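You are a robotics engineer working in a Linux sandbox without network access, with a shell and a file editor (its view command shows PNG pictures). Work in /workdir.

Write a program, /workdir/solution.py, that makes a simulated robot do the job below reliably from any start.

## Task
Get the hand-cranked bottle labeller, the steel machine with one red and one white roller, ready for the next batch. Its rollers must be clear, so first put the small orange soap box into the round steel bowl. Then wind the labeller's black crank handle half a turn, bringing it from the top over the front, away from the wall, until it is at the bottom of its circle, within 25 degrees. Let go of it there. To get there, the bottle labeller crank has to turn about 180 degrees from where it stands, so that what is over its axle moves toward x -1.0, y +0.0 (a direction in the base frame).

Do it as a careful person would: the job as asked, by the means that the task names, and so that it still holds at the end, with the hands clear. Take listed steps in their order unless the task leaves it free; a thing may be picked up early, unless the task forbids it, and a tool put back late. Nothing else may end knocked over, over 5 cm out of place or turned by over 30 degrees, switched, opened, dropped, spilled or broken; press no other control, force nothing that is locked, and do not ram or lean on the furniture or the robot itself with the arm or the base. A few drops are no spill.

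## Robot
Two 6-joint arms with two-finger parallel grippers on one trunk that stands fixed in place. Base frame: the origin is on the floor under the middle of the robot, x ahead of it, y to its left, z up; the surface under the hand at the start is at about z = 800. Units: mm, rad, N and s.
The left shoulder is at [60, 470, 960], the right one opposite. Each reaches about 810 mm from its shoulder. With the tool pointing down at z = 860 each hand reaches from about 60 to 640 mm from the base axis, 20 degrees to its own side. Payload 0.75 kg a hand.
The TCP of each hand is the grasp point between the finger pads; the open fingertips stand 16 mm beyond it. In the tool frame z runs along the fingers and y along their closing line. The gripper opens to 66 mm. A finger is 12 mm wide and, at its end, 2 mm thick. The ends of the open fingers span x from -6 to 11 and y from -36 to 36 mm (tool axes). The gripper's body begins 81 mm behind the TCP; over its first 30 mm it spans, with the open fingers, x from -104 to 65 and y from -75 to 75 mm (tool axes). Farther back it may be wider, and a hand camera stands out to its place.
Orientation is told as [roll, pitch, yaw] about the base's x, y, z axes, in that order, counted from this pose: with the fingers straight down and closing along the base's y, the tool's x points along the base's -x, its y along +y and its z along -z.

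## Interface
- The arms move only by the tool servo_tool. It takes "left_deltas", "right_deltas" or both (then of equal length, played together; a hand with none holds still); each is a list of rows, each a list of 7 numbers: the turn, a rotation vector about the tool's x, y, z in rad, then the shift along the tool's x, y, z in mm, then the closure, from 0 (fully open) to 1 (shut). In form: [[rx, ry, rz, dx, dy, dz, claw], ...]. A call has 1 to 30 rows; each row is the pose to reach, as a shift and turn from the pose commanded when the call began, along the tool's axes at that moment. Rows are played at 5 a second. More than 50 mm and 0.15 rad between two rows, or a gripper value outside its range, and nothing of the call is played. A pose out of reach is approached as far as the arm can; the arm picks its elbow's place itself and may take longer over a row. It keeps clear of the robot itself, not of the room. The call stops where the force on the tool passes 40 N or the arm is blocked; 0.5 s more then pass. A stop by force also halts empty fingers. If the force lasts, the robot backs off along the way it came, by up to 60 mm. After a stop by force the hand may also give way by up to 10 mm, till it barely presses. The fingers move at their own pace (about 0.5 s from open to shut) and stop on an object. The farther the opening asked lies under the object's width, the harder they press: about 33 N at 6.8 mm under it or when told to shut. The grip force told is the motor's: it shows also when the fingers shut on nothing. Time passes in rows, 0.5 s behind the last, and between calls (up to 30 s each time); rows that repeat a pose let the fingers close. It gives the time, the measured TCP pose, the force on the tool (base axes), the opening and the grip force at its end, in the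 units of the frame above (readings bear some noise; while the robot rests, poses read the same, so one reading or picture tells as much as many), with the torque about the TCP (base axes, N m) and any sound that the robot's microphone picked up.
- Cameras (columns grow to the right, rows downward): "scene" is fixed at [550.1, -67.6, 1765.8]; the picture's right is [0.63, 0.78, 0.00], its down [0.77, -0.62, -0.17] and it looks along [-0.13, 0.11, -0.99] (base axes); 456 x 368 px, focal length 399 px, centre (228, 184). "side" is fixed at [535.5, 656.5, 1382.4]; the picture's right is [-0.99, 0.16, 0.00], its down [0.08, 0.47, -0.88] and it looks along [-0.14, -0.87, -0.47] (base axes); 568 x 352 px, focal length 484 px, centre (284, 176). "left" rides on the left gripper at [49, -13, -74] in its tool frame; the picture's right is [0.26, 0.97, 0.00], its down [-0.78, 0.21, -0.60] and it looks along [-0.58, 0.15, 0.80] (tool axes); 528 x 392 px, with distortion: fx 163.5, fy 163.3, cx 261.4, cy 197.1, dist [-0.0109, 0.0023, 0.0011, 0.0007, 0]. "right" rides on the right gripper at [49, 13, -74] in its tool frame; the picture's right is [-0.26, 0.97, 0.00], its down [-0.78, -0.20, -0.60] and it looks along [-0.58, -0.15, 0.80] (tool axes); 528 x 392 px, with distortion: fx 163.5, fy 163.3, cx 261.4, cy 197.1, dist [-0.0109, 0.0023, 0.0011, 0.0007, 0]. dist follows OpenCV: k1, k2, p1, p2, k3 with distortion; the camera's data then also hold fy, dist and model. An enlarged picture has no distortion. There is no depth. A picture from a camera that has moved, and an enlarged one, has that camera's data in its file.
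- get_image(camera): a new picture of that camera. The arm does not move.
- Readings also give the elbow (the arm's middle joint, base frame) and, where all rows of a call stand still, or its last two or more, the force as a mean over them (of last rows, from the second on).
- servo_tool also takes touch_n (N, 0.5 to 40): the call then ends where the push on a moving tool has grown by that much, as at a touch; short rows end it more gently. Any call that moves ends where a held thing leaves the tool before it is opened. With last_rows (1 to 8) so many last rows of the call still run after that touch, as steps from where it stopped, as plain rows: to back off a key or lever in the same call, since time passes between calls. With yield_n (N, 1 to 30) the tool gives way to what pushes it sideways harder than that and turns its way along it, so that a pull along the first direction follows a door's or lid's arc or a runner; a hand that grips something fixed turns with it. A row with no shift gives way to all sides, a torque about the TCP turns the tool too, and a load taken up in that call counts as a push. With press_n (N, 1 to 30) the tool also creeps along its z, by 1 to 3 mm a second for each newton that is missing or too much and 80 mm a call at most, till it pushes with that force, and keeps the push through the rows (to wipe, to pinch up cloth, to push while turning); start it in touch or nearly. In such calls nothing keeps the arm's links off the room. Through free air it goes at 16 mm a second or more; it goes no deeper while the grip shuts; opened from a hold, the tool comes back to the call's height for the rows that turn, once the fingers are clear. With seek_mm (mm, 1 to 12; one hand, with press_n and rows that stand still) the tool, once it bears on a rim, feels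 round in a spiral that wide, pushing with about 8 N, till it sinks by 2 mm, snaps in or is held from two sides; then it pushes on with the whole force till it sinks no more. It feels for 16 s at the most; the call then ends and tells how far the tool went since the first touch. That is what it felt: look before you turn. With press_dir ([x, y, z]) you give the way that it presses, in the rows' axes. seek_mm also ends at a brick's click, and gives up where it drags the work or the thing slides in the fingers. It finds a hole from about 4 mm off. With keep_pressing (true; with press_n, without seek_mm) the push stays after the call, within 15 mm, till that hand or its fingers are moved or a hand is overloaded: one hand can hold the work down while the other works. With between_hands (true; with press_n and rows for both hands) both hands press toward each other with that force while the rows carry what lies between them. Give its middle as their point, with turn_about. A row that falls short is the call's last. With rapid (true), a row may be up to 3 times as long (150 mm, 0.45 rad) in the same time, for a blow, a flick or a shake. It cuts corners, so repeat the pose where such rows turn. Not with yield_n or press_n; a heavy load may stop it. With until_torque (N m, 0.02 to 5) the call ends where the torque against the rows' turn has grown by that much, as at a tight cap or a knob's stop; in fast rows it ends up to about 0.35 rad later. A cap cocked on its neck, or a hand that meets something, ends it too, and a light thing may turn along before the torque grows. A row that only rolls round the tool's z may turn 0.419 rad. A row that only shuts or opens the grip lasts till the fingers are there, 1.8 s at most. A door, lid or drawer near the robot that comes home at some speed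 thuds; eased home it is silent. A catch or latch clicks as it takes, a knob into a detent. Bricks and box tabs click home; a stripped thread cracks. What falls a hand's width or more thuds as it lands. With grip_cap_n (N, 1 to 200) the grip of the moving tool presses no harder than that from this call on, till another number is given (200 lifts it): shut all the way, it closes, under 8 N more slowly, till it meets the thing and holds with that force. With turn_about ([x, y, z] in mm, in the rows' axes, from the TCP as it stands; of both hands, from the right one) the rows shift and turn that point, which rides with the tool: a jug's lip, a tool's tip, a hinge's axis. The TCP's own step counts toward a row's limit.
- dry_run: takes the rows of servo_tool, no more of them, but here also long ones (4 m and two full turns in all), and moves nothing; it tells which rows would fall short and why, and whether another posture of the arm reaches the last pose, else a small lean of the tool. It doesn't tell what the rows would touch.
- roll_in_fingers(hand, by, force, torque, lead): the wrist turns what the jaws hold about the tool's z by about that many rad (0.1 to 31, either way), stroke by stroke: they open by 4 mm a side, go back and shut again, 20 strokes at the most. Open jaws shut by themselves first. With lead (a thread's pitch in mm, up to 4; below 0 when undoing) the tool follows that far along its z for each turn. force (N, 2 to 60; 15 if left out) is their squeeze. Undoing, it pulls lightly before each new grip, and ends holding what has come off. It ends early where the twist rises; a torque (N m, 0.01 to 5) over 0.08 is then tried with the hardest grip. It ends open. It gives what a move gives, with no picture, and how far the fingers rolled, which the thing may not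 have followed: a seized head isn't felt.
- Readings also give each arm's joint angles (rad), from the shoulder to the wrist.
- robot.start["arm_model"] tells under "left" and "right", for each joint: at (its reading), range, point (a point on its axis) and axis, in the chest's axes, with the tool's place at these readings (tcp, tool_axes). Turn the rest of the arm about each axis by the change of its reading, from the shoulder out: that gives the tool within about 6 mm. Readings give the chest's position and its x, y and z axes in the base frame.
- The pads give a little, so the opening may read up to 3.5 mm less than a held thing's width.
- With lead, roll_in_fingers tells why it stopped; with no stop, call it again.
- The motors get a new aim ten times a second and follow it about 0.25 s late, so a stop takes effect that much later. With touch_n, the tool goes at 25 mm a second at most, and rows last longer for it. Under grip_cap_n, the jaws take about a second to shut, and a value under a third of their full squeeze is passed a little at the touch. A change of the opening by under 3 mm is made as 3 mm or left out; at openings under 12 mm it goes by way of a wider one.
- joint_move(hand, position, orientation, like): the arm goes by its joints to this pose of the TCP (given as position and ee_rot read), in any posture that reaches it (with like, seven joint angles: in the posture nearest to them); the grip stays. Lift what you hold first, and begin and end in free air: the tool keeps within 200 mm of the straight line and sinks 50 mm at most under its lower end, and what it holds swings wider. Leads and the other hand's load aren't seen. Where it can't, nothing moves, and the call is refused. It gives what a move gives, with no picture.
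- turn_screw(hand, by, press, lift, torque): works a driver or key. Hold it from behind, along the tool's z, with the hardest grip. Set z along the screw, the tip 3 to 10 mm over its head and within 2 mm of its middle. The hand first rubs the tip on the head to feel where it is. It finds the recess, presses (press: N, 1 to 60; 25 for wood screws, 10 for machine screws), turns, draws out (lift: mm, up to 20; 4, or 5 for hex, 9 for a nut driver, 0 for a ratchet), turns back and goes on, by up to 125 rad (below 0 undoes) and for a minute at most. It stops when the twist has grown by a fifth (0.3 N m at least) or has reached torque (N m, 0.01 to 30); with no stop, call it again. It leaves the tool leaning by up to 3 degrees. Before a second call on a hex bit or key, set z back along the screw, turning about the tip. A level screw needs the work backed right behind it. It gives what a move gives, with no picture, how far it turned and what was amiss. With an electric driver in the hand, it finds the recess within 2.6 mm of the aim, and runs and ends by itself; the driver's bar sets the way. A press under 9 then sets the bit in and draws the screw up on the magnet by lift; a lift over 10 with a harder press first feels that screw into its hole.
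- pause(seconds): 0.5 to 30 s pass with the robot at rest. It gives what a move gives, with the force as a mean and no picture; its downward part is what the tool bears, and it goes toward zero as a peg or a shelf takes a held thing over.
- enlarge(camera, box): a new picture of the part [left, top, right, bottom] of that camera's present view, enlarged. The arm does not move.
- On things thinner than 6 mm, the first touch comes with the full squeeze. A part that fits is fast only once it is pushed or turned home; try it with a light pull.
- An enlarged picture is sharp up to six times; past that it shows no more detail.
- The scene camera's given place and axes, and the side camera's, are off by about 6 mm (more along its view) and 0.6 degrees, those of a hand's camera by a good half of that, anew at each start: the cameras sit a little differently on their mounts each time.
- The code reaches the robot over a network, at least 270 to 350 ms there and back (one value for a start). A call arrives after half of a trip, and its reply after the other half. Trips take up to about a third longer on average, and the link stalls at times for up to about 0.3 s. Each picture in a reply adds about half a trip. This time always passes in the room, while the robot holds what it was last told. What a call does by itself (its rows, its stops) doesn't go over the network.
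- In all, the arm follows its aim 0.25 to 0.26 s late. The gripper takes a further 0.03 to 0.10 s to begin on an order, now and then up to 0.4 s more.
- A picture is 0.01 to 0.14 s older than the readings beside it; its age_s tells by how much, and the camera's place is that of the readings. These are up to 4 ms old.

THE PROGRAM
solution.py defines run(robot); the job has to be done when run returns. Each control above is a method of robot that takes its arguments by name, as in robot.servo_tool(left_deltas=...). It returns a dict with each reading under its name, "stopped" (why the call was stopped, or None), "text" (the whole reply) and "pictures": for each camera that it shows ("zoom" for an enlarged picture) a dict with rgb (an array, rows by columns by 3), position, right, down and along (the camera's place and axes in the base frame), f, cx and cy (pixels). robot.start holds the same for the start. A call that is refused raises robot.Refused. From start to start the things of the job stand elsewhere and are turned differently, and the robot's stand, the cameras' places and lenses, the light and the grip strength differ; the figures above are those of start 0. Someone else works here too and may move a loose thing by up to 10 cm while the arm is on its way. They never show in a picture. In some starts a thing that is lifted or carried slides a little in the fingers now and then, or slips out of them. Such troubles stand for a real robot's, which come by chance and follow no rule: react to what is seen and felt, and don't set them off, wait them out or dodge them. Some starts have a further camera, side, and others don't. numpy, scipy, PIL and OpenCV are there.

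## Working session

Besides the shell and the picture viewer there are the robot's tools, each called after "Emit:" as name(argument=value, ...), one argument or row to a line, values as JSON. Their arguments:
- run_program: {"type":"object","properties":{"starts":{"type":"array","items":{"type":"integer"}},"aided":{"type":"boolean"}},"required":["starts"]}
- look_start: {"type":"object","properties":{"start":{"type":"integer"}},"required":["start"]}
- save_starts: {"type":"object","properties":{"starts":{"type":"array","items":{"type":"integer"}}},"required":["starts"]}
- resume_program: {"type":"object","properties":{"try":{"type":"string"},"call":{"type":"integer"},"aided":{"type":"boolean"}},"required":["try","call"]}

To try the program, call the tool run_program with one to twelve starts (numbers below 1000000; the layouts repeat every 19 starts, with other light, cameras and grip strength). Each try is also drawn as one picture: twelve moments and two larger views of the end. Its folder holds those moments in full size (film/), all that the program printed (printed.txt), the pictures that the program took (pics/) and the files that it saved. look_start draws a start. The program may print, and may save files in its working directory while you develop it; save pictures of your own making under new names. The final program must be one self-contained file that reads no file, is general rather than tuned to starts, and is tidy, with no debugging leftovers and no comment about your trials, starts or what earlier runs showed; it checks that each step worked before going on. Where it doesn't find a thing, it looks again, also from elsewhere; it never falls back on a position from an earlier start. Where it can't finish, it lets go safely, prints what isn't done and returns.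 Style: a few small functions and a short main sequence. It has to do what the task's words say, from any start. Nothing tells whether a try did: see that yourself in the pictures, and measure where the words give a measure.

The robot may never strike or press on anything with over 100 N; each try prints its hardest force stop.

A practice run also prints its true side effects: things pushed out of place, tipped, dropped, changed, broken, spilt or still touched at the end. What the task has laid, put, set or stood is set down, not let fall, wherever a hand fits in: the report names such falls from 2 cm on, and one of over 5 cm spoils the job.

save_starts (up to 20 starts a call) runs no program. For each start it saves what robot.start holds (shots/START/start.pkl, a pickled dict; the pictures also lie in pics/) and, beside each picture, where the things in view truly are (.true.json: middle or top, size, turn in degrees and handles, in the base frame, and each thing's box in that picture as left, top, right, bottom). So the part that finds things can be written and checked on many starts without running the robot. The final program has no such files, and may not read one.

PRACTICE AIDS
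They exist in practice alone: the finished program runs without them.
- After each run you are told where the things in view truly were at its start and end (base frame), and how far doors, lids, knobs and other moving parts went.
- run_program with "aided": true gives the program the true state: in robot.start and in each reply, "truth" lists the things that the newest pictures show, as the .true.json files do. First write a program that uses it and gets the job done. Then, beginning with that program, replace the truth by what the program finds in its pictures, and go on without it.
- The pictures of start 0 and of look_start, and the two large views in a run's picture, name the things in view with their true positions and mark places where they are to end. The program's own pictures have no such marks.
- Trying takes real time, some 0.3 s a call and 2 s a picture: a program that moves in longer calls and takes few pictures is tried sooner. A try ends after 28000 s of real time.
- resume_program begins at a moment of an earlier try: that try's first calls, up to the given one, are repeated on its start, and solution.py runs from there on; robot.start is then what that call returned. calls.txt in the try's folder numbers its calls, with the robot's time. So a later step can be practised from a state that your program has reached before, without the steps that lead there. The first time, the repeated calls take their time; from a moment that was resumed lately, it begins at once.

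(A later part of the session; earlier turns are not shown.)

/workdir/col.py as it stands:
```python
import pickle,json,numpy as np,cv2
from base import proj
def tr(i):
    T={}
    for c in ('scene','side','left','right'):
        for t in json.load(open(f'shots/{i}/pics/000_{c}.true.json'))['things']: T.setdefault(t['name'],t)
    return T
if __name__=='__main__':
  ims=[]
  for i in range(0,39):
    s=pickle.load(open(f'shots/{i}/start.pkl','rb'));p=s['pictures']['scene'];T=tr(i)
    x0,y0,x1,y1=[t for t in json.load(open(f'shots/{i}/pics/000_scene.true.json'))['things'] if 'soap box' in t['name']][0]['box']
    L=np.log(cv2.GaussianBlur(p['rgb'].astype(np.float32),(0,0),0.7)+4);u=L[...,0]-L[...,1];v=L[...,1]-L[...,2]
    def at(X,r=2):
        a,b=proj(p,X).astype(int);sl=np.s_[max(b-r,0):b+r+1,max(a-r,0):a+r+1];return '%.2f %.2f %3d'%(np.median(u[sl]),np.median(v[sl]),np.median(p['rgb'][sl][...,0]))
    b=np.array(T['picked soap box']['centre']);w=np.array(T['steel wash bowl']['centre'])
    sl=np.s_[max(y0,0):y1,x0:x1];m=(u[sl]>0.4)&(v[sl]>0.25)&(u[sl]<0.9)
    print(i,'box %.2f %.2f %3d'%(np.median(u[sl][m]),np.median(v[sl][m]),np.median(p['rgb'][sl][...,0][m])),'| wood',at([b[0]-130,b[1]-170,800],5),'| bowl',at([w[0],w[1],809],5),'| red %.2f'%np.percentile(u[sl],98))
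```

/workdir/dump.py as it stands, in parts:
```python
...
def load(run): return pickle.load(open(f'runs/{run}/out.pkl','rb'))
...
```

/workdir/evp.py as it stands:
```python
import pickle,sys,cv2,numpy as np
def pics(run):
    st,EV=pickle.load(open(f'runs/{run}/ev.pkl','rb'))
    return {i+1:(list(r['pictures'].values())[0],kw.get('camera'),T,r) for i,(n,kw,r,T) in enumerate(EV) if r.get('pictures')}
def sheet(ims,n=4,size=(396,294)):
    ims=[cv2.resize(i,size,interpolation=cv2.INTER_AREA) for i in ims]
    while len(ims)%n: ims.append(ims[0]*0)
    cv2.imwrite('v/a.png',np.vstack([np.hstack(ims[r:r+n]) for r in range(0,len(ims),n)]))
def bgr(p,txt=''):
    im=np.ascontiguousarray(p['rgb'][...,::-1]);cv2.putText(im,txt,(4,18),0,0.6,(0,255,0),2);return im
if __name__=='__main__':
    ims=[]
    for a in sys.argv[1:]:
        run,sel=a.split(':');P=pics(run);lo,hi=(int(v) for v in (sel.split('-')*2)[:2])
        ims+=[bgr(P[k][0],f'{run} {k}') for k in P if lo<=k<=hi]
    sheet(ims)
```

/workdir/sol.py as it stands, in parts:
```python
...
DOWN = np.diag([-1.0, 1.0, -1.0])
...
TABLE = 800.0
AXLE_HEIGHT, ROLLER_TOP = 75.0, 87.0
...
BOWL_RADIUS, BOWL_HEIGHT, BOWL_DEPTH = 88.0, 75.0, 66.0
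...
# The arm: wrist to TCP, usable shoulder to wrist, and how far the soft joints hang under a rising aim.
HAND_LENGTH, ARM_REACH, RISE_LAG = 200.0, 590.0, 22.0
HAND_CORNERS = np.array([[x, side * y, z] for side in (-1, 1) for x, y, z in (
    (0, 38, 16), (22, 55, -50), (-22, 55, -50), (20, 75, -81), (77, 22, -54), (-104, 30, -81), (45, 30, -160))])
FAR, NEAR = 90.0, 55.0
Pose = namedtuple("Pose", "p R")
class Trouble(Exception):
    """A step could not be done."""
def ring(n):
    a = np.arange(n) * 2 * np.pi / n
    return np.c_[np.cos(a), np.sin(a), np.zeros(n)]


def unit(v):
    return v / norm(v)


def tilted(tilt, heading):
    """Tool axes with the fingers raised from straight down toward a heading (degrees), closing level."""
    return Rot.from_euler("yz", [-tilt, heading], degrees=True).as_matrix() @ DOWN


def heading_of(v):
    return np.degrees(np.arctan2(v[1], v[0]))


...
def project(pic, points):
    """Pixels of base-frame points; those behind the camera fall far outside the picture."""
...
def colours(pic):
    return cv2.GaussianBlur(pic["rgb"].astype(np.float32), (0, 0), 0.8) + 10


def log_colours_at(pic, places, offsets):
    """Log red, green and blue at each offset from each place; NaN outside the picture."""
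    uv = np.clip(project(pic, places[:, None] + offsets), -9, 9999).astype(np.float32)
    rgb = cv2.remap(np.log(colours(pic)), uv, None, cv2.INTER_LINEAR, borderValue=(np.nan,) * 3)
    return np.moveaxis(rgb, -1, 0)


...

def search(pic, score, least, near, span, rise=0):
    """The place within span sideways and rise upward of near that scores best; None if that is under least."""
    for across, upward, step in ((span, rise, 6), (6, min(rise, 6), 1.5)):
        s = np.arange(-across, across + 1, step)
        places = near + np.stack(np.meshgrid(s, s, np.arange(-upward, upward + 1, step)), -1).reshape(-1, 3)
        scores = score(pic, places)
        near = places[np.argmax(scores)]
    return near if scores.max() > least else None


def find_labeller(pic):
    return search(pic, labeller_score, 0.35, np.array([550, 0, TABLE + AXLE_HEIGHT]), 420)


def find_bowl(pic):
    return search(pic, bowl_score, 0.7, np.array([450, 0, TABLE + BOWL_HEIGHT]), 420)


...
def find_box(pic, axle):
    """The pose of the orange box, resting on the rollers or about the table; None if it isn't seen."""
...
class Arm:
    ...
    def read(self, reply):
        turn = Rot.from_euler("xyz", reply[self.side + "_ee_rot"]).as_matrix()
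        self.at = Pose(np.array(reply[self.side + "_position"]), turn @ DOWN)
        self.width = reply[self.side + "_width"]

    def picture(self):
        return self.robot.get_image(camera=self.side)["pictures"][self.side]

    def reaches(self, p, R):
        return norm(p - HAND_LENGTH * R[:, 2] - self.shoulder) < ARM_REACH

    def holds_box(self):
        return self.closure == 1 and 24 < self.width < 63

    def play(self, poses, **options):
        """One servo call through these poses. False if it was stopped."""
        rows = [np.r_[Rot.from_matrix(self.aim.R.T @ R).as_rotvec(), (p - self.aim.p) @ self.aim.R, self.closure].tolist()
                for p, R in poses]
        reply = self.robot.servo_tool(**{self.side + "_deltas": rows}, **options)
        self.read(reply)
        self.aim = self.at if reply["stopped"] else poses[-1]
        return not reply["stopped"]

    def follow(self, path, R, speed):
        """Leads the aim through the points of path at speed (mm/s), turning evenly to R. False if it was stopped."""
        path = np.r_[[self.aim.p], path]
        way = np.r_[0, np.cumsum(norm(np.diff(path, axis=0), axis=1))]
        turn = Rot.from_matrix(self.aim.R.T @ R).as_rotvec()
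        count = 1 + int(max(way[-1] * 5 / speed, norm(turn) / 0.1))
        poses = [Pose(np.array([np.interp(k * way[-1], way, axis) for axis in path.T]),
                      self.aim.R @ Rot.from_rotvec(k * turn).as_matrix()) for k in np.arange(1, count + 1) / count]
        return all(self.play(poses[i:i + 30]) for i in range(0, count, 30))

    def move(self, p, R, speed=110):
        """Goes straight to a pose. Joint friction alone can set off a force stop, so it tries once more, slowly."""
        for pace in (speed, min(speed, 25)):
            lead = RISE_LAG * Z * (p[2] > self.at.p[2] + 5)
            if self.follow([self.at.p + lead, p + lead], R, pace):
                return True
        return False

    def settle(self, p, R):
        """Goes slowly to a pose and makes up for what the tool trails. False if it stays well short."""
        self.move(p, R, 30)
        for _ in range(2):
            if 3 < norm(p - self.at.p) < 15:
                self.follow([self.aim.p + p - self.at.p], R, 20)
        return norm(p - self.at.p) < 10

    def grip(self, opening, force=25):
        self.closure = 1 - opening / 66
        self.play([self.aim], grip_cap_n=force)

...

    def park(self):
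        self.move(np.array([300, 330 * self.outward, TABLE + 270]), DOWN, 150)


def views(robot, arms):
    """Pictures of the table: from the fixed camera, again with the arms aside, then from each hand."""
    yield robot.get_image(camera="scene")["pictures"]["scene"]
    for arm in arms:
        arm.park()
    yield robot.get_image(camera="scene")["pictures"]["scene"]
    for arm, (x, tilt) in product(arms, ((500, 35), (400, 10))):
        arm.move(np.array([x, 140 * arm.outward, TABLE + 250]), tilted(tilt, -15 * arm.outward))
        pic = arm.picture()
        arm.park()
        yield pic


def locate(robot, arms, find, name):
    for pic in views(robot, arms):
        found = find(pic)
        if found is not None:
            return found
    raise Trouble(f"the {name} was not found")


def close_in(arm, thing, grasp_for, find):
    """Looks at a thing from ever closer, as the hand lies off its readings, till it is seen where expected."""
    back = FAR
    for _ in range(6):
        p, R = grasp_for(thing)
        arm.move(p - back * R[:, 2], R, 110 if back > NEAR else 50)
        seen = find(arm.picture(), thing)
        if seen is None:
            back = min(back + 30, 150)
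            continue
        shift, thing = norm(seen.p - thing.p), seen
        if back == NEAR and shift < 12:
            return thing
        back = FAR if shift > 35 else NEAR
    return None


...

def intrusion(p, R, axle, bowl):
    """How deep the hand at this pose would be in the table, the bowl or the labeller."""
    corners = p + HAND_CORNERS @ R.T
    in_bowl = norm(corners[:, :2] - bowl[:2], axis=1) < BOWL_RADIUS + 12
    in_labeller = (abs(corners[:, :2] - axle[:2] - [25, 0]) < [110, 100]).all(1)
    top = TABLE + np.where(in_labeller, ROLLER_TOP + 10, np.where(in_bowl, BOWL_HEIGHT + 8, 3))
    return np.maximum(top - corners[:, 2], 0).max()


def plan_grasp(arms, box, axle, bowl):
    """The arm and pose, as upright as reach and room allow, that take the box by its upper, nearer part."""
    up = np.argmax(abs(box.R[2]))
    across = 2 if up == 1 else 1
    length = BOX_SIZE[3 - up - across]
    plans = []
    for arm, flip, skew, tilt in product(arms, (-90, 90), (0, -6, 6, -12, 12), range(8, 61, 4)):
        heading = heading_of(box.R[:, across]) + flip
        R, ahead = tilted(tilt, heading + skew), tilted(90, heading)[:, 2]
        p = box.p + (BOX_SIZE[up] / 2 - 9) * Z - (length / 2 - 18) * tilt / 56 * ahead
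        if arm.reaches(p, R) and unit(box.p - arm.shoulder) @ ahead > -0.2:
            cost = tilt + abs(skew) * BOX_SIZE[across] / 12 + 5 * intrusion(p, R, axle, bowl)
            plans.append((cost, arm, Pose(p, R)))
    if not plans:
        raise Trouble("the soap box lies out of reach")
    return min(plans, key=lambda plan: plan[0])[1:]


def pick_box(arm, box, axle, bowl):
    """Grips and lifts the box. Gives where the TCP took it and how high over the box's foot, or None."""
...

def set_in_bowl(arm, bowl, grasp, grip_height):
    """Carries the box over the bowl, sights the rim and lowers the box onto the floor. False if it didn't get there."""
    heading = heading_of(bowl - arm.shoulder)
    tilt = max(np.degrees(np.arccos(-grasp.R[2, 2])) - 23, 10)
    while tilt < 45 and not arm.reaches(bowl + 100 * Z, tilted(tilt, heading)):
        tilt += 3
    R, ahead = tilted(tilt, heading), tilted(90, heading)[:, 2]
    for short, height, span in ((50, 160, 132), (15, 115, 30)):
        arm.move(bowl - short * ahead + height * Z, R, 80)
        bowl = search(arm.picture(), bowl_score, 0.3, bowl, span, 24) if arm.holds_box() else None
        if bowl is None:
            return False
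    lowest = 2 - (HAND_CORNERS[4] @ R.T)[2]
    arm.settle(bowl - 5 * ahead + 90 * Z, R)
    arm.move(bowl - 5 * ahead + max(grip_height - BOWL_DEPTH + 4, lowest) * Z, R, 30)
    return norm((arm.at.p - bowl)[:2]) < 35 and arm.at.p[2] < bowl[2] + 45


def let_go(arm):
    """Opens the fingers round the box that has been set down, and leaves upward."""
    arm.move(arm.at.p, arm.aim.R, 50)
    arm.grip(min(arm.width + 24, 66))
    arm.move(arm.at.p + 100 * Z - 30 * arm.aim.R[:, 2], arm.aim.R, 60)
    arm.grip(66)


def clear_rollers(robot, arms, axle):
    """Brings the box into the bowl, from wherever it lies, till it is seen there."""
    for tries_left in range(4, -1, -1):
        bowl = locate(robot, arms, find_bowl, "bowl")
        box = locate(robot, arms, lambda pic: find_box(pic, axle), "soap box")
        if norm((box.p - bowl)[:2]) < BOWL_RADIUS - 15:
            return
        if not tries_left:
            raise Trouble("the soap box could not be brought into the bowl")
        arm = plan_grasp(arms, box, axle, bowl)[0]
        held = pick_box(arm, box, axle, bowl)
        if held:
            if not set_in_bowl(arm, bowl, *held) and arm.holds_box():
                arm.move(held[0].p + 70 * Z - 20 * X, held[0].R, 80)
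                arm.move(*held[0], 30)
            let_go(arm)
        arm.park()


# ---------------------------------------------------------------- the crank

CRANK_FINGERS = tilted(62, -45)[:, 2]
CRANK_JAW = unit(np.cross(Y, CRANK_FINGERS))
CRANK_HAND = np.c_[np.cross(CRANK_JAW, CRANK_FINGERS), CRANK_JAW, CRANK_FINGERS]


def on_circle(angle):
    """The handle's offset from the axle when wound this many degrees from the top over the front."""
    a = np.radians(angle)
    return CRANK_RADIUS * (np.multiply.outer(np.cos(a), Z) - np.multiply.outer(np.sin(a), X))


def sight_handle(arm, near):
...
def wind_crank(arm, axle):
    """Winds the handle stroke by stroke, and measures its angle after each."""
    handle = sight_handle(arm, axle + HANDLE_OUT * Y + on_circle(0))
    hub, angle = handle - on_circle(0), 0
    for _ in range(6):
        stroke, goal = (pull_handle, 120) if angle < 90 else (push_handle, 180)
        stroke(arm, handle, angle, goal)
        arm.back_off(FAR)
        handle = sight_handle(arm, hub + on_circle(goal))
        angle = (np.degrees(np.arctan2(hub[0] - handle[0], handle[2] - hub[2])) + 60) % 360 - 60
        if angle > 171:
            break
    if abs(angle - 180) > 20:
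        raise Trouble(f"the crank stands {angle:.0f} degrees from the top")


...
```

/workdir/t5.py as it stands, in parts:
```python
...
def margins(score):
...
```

View /workdir/v/a.png

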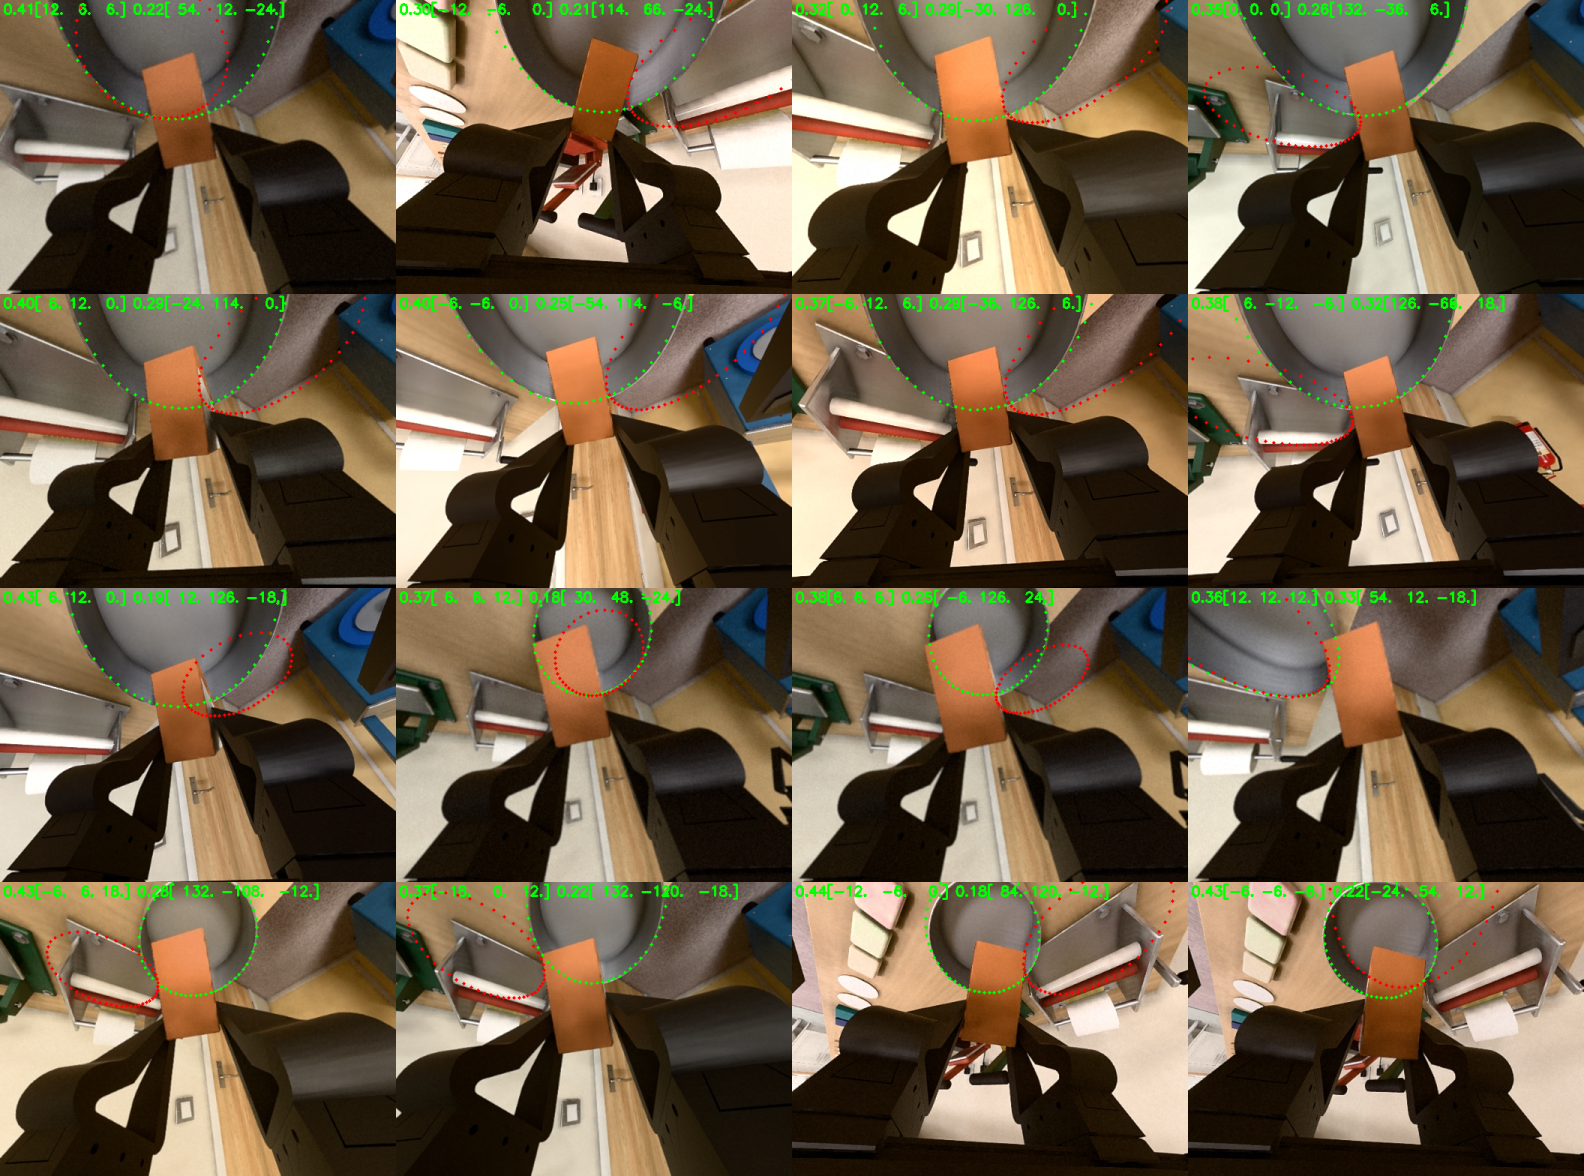

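```bash
cd /workdir && python - <<'E'
s=open('sol.py').read()
def rep(a,b,new):
    global s
    i=s.index(a);j=s.index(b,i);s=s[:i]+new+s[j:]
rep("def log_colours_at","def search",'''def sample(pic, layer, points):
    """The values of a layer of the picture at base-frame points; NaN outside the picture."""
    layer = np.pad(layer, 1, constant_values=np.nan)
    u, v = np.moveaxis(np.clip(project(pic, points) + 1.5, 0, np.array(layer.shape[::-1]) - 1).astype(int), -1, 0)
    return layer[v, u]


def ramp(value, low, high):
    """0 at low, 1 at high; what is unseen counts as 0."""
    return np.nan_to_num(np.clip((value - low) / (high - low), 0, 1))


def labeller_score(pic, places):
    """A red roller with a white one in front of it, and nothing red around them."""
    r, g, b = np.moveaxis(np.log(colours(pic)), -1, 0)
    red = r - 2 * g + b
    roller = places[:, None] + np.outer([-74, -62, -50, -38, 38, 50, 62, 74], Y) + 5 * Z
    flanks, ends = np.hstack([roller - 40 * X, roller + 28 * X]), places[:, None] + [92 * Y, -92 * Y]
    return (ramp(sample(pic, red, roller), 0.2, 0.7).mean(1)
            * ramp(sample(pic, b, roller - 40 * X) - sample(pic, b, roller), 0.4, 1.2).mean(1)
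            * (1 - ramp(sample(pic, red, flanks), 0.2, 0.5).mean(1)) ** 2
            * (1 - ramp(sample(pic, red, ends), 0.2, 0.5).mean(1) / 2))


def bowl_score(pic, places):
    """The share of the rim that shows as an edge along it, with greyer steel inside than outside."""
    r, g, b = np.moveaxis(np.log(colours(pic)), -1, 0)
    dv, du = np.gradient(cv2.GaussianBlur(np.dstack([g / 2, r - b]), (0, 0), 1.2), axis=(0, 1))
    edge = ((dv - 1j * du) ** 2).sum(-1) / ((du ** 2 + dv ** 2).sum(-1) + 1e-5)
    inside, rim, outside = (places[:, None] + (BOWL_RADIUS + k) * ring(48) for k in (-6, 0, 6))
    pixels = project(pic, rim) @ [1, 1j]
    along = np.exp(-2j * np.angle(np.roll(pixels, 1, 1) - np.roll(pixels, -1, 1)))
    warmer = sample(pic, r - b, outside) - sample(pic, r - b, inside)
    return (ramp((sample(pic, edge, rim) * along).real, 0.85, 0.97) * ramp(warmer, -0.03, 0.1)).mean(1)


''')
s=s.replace("search(pic, bowl_score, 0.7,","search(pic, bowl_score, 0.5,")
s=s.replace("HAND_LENGTH, ARM_REACH, RISE_LAG = 200.0, 590.0, 22.0","HAND_LENGTH, ARM_REACH, RISE_LAG = 200.0, 598.0, 22.0")
rep("    def reaches","    def holds_box",'''    def overreach(self, p, R):
        """The line from the shoulder to the wrist for this pose, and how much too long it is."""
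        line = p - HAND_LENGTH * R[:, 2] - self.shoulder
        return unit(line), norm(line) - ARM_REACH

    def reaches(self, p, R):
        return self.overreach(p, R)[1] < -8

    def within_reach(self, p, R):
        line, excess = self.overreach(p, R)
        return Pose(p - max(excess, 0) * line, R)

''')
rep("    def play","    def move",'''    def play(self, poses, **options):
        """One servo call through these poses. False if it was stopped or fell short."""
        rows = [[*Rot.from_matrix(self.aim.R.T @ R).as_rotvec(), *(p - self.aim.p) @ self.aim.R, self.closure]
                for p, R in poses]
        reply = self.robot.servo_tool(**{self.side + "_deltas": np.array(rows).tolist()}, **options)
        self.read(reply)
        done = not reply["stopped"] and "out of reach" not in reply["text"]
        self.aim = poses[-1] if done else self.at
        return done

    def follow(self, path, R, speed):
        """Leads the aim through the points of path at speed (mm/s), turning evenly to R. False if it ended early."""
        path = np.r_[[self.aim.p], path]
        way = np.r_[0, np.cumsum(norm(np.diff(path, axis=0), axis=1))]
        turn = Rot.from_matrix(self.aim.R.T @ R).as_rotvec()
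        count = 1 + int(max(way[-1] * 5 / speed, norm(turn) / 0.1))
        poses = [self.within_reach(np.array([np.interp(k * way[-1], way, axis) for axis in path.T]),
                                   self.aim.R @ Rot.from_rotvec(k * turn).as_matrix())
                 for k in np.arange(1, count + 1) / count]
        return all(self.play(poses[i:i + 30]) for i in range(0, count, 30))

''')
s=s.replace("if 3 < norm(p - self.at.p) < 15:","if 3 < norm(p - self.at.p) < 25:")
rep("    def park","def views",'''    def park(self):
        """Rises clear of the things on the table and goes to the side."""
        if self.at.p[2] < TABLE + 170:
            self.move(np.r_[(self.at.p - 40 * self.aim.R[:, 2])[:2], TABLE + 190], self.aim.R, 80)
        self.move(np.array([300, 330 * self.outward, TABLE + 270]), DOWN, 140)


''')
rep("def intrusion","def plan_grasp",'''def intrusion(p, R, axle, bowl):
    """How deep the hand, on its way in to this pose, would be in the bowl, the labeller or what lies on the table."""
    corners = p + np.r_[HAND_CORNERS, HAND_CORNERS - FAR * Z] @ R.T
    in_bowl = norm(corners[:, :2] - bowl[:2], axis=1) < BOWL_RADIUS + 12
    in_labeller = (abs(corners[:, :2] - axle[:2] - [25, 0]) < [110, 100]).all(1)
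    top = np.select([in_labeller, in_bowl, norm(corners - p, axis=1) > 60], [ROLLER_TOP + 10, BOWL_HEIGHT + 8, 35], 3)
    return np.maximum(TABLE + top - corners[:, 2], 0).max()


''')
rep("def set_in_bowl","# ---------------------------------------------------------------- the crank",'''def let_go(arm):
    """Opens the fingers round the box that has been set down, and leaves upward."""
    arm.move(arm.at.p, arm.aim.R, 50)
    arm.grip(min(arm.width + 24, 66))
    arm.move(arm.at.p + 100 * Z - 30 * arm.aim.R[:, 2], arm.aim.R, 60)


def set_in_bowl(arm, bowl, grasp, grip_height):
    """Sights the rim from beside the bowl and from over it, then sets the box on its floor if all is well."""
    heading = heading_of(bowl - arm.shoulder)
    tilt = max(np.degrees(np.arccos(-grasp.R[2, 2])) - 23, 10)
    while tilt < 45 and not arm.reaches(bowl + 100 * Z, tilted(tilt, heading)):
        tilt += 3
    R, ahead = tilted(tilt, heading), tilted(90, heading)[:, 2]
    beside = 75 * arm.outward * np.cross(Z, ahead) - 3 * tilt * ahead
    for offset, span, least in ((beside + 170 * Z, 132, 0.4), (115 * Z - 25 * ahead, 30, 0.22)):
        arm.move(bowl + offset, R, 80)
        bowl = search(arm.picture(), bowl_score, least, bowl, span, 24) if arm.holds_box() else None
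        if bowl is None:
            return
    camera_clear = 2 - (R @ HAND_CORNERS[4])[2]
    down = bowl - 5 * ahead + max(grip_height - BOWL_DEPTH + 4, camera_clear) * Z
    arm.settle(down + 85 * Z, R)
    arm.move(down, R, 30)
    if arm.holds_box() and arm.at.p[2] < down[2] + 40:
        let_go(arm)


def deliver(robot, arms, arm, bowl, grasp, grip_height):
    """Takes the held box to the bowl, looking for the bowl anew if need be; else sets it back where it was."""
    try:
        for _ in range(3):
            set_in_bowl(arm, bowl, grasp, grip_height)
            arm.park()
            if not arm.holds_box():
                return
            bowl = locate(robot, arms, find_bowl, "bowl")
        raise Trouble("the soap box could not be lowered into the bowl")
    finally:
        if arm.holds_box():
            arm.move(grasp.p + 90 * Z, grasp.R, 80)
            arm.move(*grasp, 30)
            let_go(arm)


def clear_rollers(robot, arms, axle):
    """Brings the box into the bowl, from wherever it lies, till it is seen there."""
    for tries_left in range(4, -1, -1):
        for arm in arms:
            arm.park()
        bowl = locate(robot, arms, find_bowl, "bowl")
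        box = locate(robot, arms, lambda pic: find_box(pic, axle), "soap box")
        if norm((box.p - bowl)[:2]) < BOWL_RADIUS - 15:
            return
        if not tries_left:
            raise Trouble("the soap box could not be brought into the bowl")
        arm = plan_grasp(arms, box, axle, bowl)[0]
        held = pick_box(arm, box, axle, bowl)
        if held:
            deliver(robot, arms, arm, bowl, *held)


''')
s=s.replace('''    back = FAR
    for _ in range(6):''','''    back = FAR
    arm.grip(66)
    for _ in range(6):''')
s=s.replace("(pull_handle, 120) if angle < 90 else (push_handle, 180)","(pull_handle, 130) if angle < 80 else (push_handle, 176)").replace("hub + on_circle(goal))","hub + on_circle(110 if stroke is pull_handle else goal))").replace("if angle > 171:","if angle > 170:")
s=s.replace('''        for arm in arms:
            arm.park()
        clear_rollers''','''        clear_rollers''')
open('sol.py','w').write(s)
E
cat > t9.py <<'E'
from t5 import *
margins(bowl_score)
v=[]
for i in range(39):
    p=pickle.load(open(f'shots/{i}/start.pkl','rb'))['pictures']['scene'];c=np.array(tr(i)['bottle labeller crank']['pivot'])
    s=np.arange(-420,421,6);P=np.array([550,0,875.])+np.stack(np.meshgrid(s,s,0),-1).reshape(-1,3);S=labeller_score(p,P);d=norm(P-c,axis=1)
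    m=find_labeller(p);v.append((S[d<30].max(),S[d>60].max(),S[d>150].max(),norm(m-c)))
print(np.min(v,0),np.max(v,0))
E
python t9.py; cat sol.py dev.py > solution.py
```

```text
scene   n=39 true min 0.40 med 0.87 | false max 0.31 med 0.21 | worst [(31, 0.4, 0.27), (17, 0.56, 0.2)]
over    n=18 true min 0.28 med 0.39 | false max 0.31 med 0.26 | worst [('007_start15', 0.28, 0.29), ('006_start5', 0.31, 0.31)]
scene3  n=18 true min 0.63 med 0.84 | false max 0.29 med 0.22 | worst [('006_start11', 0.63, 0.22), ('007_start17', 0.68, 0.24)]
scene8  n=20 true min 0.39 med 0.84 | false max 0.27 med 0.22 | worst [('008_start9:27', 0.39, 0.18), ('008_start9:30', 0.41, 0.18)]
hover   n=13 true min 0.29 med 0.36 | false max 0.35 med 0.25 | worst [('008_start0:19', 0.29, 0.33), ('008_start9:19', 0.32, 0.34)]
survey  n=4 true min 0.00 med 0.21 | false max 0.17 med 0.11 | worst [('008_start9:38', 0.0, 0.08), ('008_start9:41', 0.0, 0.07)]
[0.44 0.16 0.   4.03] [ 1.    0.42  0.33 22.63]
```

Emit:
run_program(
  starts=[1,3,8,9,11,17],
  aided=true,
)

```text
start 1: the program ran to its end; ended at 138 s after 75 calls; force stops 0; side effects: picked soap box was let fall 2 cm into its place; picture: runs/009_start1/film.png
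truly, at the start (base frame, mm): picked soap box middle [678.0, -80.0, 917.0], turned 180.0 degrees; steel wash bowl middle [503.0, 7.0, 838.0], turned 124.0 degrees; bottle labeller crank middle [698.0, -51.0, 886.0], turned to 0.0 degrees (shut 0.0, open 360.0); unstamped soap bar middle [436.0, -210.0, 812.0], turned -90.0 degrees; unstamped soap bar middle [436.0, -295.0, 812.0], turned -90.0 degrees; unstamped soap bar middle [436.0, -380.0, 812.0], turned -90.0 degrees; bottle labeller idle roller middle [658.0, -80.0, 875.0], turned to 9.6 degrees (shut 0.0, open 360.0); soap stamping press handle middle [731.0, -300.0, 973.0], turned to -0.0 degrees (shut 0.0, open 40.0)
truly, at the end (base frame, mm): picked soap box middle [499.0, 6.0, 839.0], turned -132.0 degrees; steel wash bowl middle [502.0, 7.0, 838.0], turned 125.0 degrees; bottle labeller crank middle [697.0, -51.0, 864.0], turned to 173.4 degrees (shut 0.0, open 360.0); unstamped soap bar middle [436.0, -295.0, 812.0], turned -90.0 degrees; unstamped soap bar middle [436.0, -380.0, 812.0], turned -90.0 degrees; unstamped soap bar middle [436.0, -210.0, 812.0], turned -90.0 degrees; coaster blank middle [436.0, -520.0, 803.0], turned -90.0 degrees; coaster blank middle [436.0, -630.0, 803.0], turned -90.0 degrees; soap stamping press handle middle [731.0, -300.0, 973.0], turned to -0.0 degrees (shut 0.0, open 40.0)
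truly, parts that move: bottle labeller crank turns from 0 (shut) to 360 (open) degrees: 0 at the start, 0 to 173.4 on the way, 173.4 at the end; bottle labeller idle roller turns from 0 (shut) to 360 (open) degrees: 9.6 at the start, 9.6 to 13 on the way, 13 at the end; soap stamping press handle turns from 0 (shut) to 40 (open) degrees: -0 at the start, -0 to -0 on the way, -0 at the end; coaster heat press handle turns from 0 (shut) to 40 (open) degrees: -0 at the start, -0 to -0 on the way, -0 at the end; room light switch rocker turns from -7 (shut) to 7 (open) degrees: 7 at the start, 7 to 7 on the way, 7 at the end
Done: the soap box is in the bowl and the crank handle is at the bottom.

start 3: the program ran to its end; ended at 125 s after 66 calls; force stops 0; side effects: none; picture: runs/009_start3/film.png
truly, at the start (base frame, mm): picked soap box middle [678.0, -80.0, 917.0], turned -180.0 degrees; steel wash bowl middle [510.0, 10.0, 838.0], turned -56.0 degrees; bottle labeller crank middle [698.0, -51.0, 886.0], turned to 0.0 degrees (shut 0.0, open 360.0); unstamped soap bar middle [360.0, -178.0, 812.0], turned -90.0 degrees; unstamped soap bar middle [360.0, -263.0, 812.0], turned -90.0 degrees; unstamped soap bar middle [360.0, -348.0, 812.0], turned -90.0 degrees; bottle labeller idle roller middle [658.0, -80.0, 875.0], turned to 9.6 degrees (shut 0.0, open 360.0)
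truly, at the end (base frame, mm): picked soap box middle [498.0, 16.0, 839.0], turned -126.0 degrees; steel wash bowl middle [505.0, 9.0, 838.0], turned -53.0 degrees; bottle labeller crank middle [698.0, -51.0, 864.0], turned to 179.7 degrees (shut 0.0, open 360.0); unstamped soap bar middle [360.0, -348.0, 812.0], turned -90.0 degrees; unstamped soap bar middle [360.0, -263.0, 812.0], turned -90.0 degrees; unstamped soap bar middle [360.0, -178.0, 812.0], turned -90.0 degrees; coaster blank middle [360.0, -488.0, 803.0], turned -90.0 degrees; coaster blank middle [360.0, -598.0, 803.0], turned -90.0 degrees; soap stamping press handle middle [731.0, -300.0, 973.0], turned to -0.0 degrees (shut 0.0, open 40.0)
truly, parts that move: bottle labeller crank turns from 0 (shut) to 360 (open) degrees: 0 at the start, 0 to 179.7 on the way, 179.7 at the end; bottle labeller idle roller turns from 0 (shut) to 360 (open) degrees: 9.6 at the start, 9.6 to 10.1 on the way, 10.1 at the end; soap stamping press handle turns from 0 (shut) to 40 (open) degrees: -0 at the start, -0 to -0 on the way, -0 at the end; coaster heat press handle turns from 0 (shut) to 40 (open) degrees: -0 at the start, -0 to -0 on the way, -0 at the end; room light switch rocker turns from -7 (shut) to 7 (open) degrees: 7 at the start, 7 to 7 on the way, 7 at the end
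Done: the soap box is in the bowl and the crank handle is at the bottom.

start 8: the program ran to its end; ended at 125 s after 67 calls; force stops 0; side effects: none; picture: runs/009_start8/film.png
truly, at the start (base frame, mm): picked soap box middle [678.0, -80.0, 917.0], turned 180.0 degrees; steel wash bowl middle [405.0, 17.0, 838.0], turned 176.0 degrees; bottle labeller crank middle [698.0, -51.0, 886.0], turned to 0.0 degrees (shut 0.0, open 360.0); unstamped soap bar middle [426.0, -210.0, 812.0], turned -90.0 degrees; unstamped soap bar middle [426.0, -295.0, 812.0], turned -90.0 degrees; unstamped soap bar middle [426.0, -380.0, 812.0], turned -90.0 degrees; bottle labeller idle roller middle [658.0, -80.0, 875.0], turned to 9.6 degrees (shut 0.0, open 360.0)
truly, at the end (base frame, mm): picked soap box middle [418.0, 14.0, 839.0], turned -133.0 degrees; steel wash bowl middle [405.0, 17.0, 838.0], turned 176.0 degrees; bottle labeller crank middle [698.0, -51.0, 864.0], turned to 181.0 degrees (shut 0.0, open 360.0); unstamped soap bar middle [426.0, -295.0, 812.0], turned -90.0 degrees; unstamped soap bar middle [426.0, -380.0, 812.0], turned -90.0 degrees; unstamped soap bar middle [426.0, -210.0, 812.0], turned -90.0 degrees; coaster blank middle [426.0, -520.0, 803.0], turned -90.0 degrees; coaster blank middle [426.0, -630.0, 803.0], turned -90.0 degrees; soap stamping press handle middle [731.0, -300.0, 973.0], turned to -0.0 degrees (shut 0.0, open 40.0)
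truly, parts that move: bottle labeller crank turns from 0 (shut) to 360 (open) degrees: 0 at the start, 0 to 181 on the way, 181 at the end; bottle labeller idle roller turns from 0 (shut) to 360 (open) degrees: 9.6 at the start, 9.6 to 13 on the way, 13 at the end; soap stamping press handle turns from 0 (shut) to 40 (open) degrees: -0 at the start, -0 to -0 on the way, -0 at the end; coaster heat press handle turns from 0 (shut) to 40 (open) degrees: -0 at the start, -0 to -0 on the way, -0 at the end; room light switch rocker turns from -7 (shut) to 7 (open) degrees: 7 at the start, 7 to 7 on the way, 7 at the end
Done: the soap box is in the bowl and the crank handle is at the bottom.

start 9: the program ran to its end; ended at 125 s after 65 calls; force stops 0; side effects: none; picture: runs/009_start9/film.png
truly, at the start (base frame, mm): picked soap box middle [678.0, -80.0, 917.0], turned 180.0 degrees; steel wash bowl middle [464.0, 19.0, 838.0], turned 168.0 degrees; bottle labeller crank middle [698.0, -51.0, 886.0], turned to 0.0 degrees (shut 0.0, open 360.0); unstamped soap bar middle [453.0, -210.0, 812.0], turned -90.0 degrees; unstamped soap bar middle [453.0, -295.0, 812.0], turned -90.0 degrees; unstamped soap bar middle [453.0, -380.0, 812.0], turned -90.0 degrees; bottle labeller idle roller middle [658.0, -80.0, 875.0], turned to 9.6 degrees (shut 0.0, open 360.0)
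truly, at the end (base frame, mm): picked soap box middle [463.0, 33.0, 839.0], turned -130.0 degrees; steel wash bowl middle [464.0, 19.0, 838.0], turned 168.0 degrees; bottle labeller crank middle [698.0, -51.0, 864.0], turned to 178.2 degrees (shut 0.0, open 360.0); unstamped soap bar middle [453.0, -295.0, 812.0], turned -90.0 degrees; unstamped soap bar middle [453.0, -380.0, 812.0], turned -90.0 degrees; unstamped soap bar middle [453.0, -210.0, 812.0], turned -90.0 degrees; coaster blank middle [453.0, -520.0, 803.0], turned -90.0 degrees; coaster blank middle [453.0, -630.0, 803.0], turned -90.0 degrees; soap stamping press handle middle [731.0, -300.0, 973.0], turned to -0.0 degrees (shut 0.0, open 40.0)
truly, parts that move: bottle labeller crank turns from 0 (shut) to 360 (open) degrees: 0 at the start, 0 to 178.2 on the way, 178.2 at the end; bottle labeller idle roller turns from 0 (shut) to 360 (open) degrees: 9.6 at the start, 9.6 to 9.6 on the way, 9.6 at the end; soap stamping press handle turns from 0 (shut) to 40 (open) degrees: -0 at the start, -0 to -0 on the way, -0 at the end; coaster heat press handle turns from 0 (shut) to 40 (open) degrees: -0 at the start, -0 to -0 on the way, -0 at the end; room light switch rocker turns from -7 (shut) to 7 (open) degrees: 7 at the start, 7 to 7 on the way, 7 at the end
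Done: the soap box is in the bowl and the crank handle is at the bottom.

start 11: the program ran to its end; ended at 123 s after 66 calls; force stops 0; side effects: none; picture: runs/009_start11/film.png
truly, at the start (base frame, mm): picked soap box middle [628.0, 70.0, 917.0], turned 180.0 degrees; steel wash bowl middle [460.0, -43.0, 838.0], turned 173.0 degrees; bottle labeller crank middle [648.0, 99.0, 886.0], turned to 0.0 degrees (shut 0.0, open 360.0); unstamped soap bar middle [310.0, -132.0, 812.0], turned -90.0 degrees; unstamped soap bar middle [310.0, -217.0, 812.0], turned -90.0 degrees; unstamped soap bar middle [310.0, -302.0, 812.0], turned -90.0 degrees; bottle labeller idle roller middle [608.0, 70.0, 875.0], turned to 9.6 degrees (shut 0.0, open 360.0); soap stamping press handle middle [681.0, -150.0, 973.0], turned to -0.0 degrees (shut 0.0, open 40.0)
truly, at the end (base frame, mm): picked soap box middle [449.0, -52.0, 839.0], turned 125.0 degrees; steel wash bowl middle [460.0, -43.0, 838.0], turned 173.0 degrees; bottle labeller crank middle [650.0, 99.0, 864.0], turned to 189.3 degrees (shut 0.0, open 360.0); unstamped soap bar middle [310.0, -302.0, 812.0], turned -90.0 degrees; unstamped soap bar middle [310.0, -217.0, 812.0], turned -90.0 degrees; coaster blank middle [310.0, -442.0, 803.0], turned -90.0 degrees; unstamped soap bar middle [310.0, -132.0, 812.0], turned -90.0 degrees; coaster blank middle [310.0, -552.0, 803.0], turned -90.0 degrees; coaster heat press handle middle [692.0, -360.0, 959.0], turned to -0.0 degrees (shut 0.0, open 40.0); plain gift card case middle [310.0, -670.0, 811.0], turned -90.0 degrees; coaster heat press power switch middle [626.0, -475.0, 828.0], turned to -7.0 degrees (shut -7.0,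 open 7.0); soap stamping press handle middle [681.0, -150.0, 973.0], turned to -0.0 degrees (shut 0.0, open 40.0)
truly, parts that move: bottle labeller crank turns from 0 (shut) to 360 (open) degrees: 0 at the start, 0 to 189.3 on the way, 189.3 at the end; bottle labeller idle roller turns from 0 (shut) to 360 (open) degrees: 9.6 at the start, 8.3 to 9.6 on the way, 8.3 at the end; soap stamping press handle turns from 0 (shut) to 40 (open) degrees: -0 at the start, -0 to -0 on the way, -0 at the end; coaster heat press handle turns from 0 (shut) to 40 (open) degrees: -0 at the start, -0 to -0 on the way, -0 at the end; coaster heat press power switch turns from -7 (shut) to 7 (open) degrees: -7 at the start, -7 to -7 on the way, -7 at the end; room light switch rocker turns from -7 (shut) to 7 (open) degrees: 7 at the start, 7 to 7 on the way, 7 at the end
Done: the soap box is in the bowl and the crank handle is at the bottom.

start 17: the program ran to its end; ended at 126 s after 64 calls; force stops 0; side effects: none; picture: runs/009_start17/film.png
truly, at the start (base frame, mm): picked soap box middle [678.0, -80.0, 917.0], turned -180.0 degrees; steel wash bowl middle [389.0, 7.0, 838.0], turned 2.0 degrees; bottle labeller crank middle [698.0, -51.0, 886.0], turned to 0.0 degrees (shut 0.0, open 360.0); unstamped soap bar middle [360.0, -143.0, 812.0], turned -90.0 degrees; unstamped soap bar middle [360.0, -228.0, 812.0], turned -90.0 degrees; unstamped soap bar middle [360.0, -313.0, 812.0], turned -90.0 degrees; bottle labeller idle roller middle [658.0, -80.0, 875.0], turned to 9.6 degrees (shut 0.0, open 360.0)
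truly, at the end (base frame, mm): picked soap box middle [382.0, 12.0, 839.0], turned -121.0 degrees; steel wash bowl middle [389.0, 7.0, 838.0], turned 2.0 degrees; bottle labeller crank middle [698.0, -51.0, 864.0], turned to 181.0 degrees (shut 0.0, open 360.0); unstamped soap bar middle [360.0, -313.0, 812.0], turned -90.0 degrees; unstamped soap bar middle [360.0, -228.0, 812.0], turned -90.0 degrees; coaster blank middle [360.0, -453.0, 803.0], turned -90.0 degrees; unstamped soap bar middle [360.0, -143.0, 812.0], turned -90.0 degrees; coaster blank middle [360.0, -563.0, 803.0], turned -90.0 degrees; soap stamping press handle middle [731.0, -300.0, 973.0], turned to -0.0 degrees (shut 0.0, open 40.0)
truly, parts that move: bottle labeller crank turns from 0 (shut) to 360 (open) degrees: 0 at the start, 0 to 181 on the way, 181 at the end; bottle labeller idle roller turns from 0 (shut) to 360 (open) degrees: 9.6 at the start, 9.6 to 11.6 on the way, 11.6 at the end; soap stamping press handle turns from 0 (shut) to 40 (open) degrees: -0 at the start, -0 to -0 on the way, -0 at the end; coaster heat press handle turns from 0 (shut) to 40 (open) degrees: -0 at the start, -0 to -0 on the way, -0 at the end; room light switch rocker turns from -7 (shut) to 7 (open) degrees: 7 at the start, 7 to 7 on the way, 7 at the end
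Done: the soap box is in the bowl and the crank handle is at the bottom.
```

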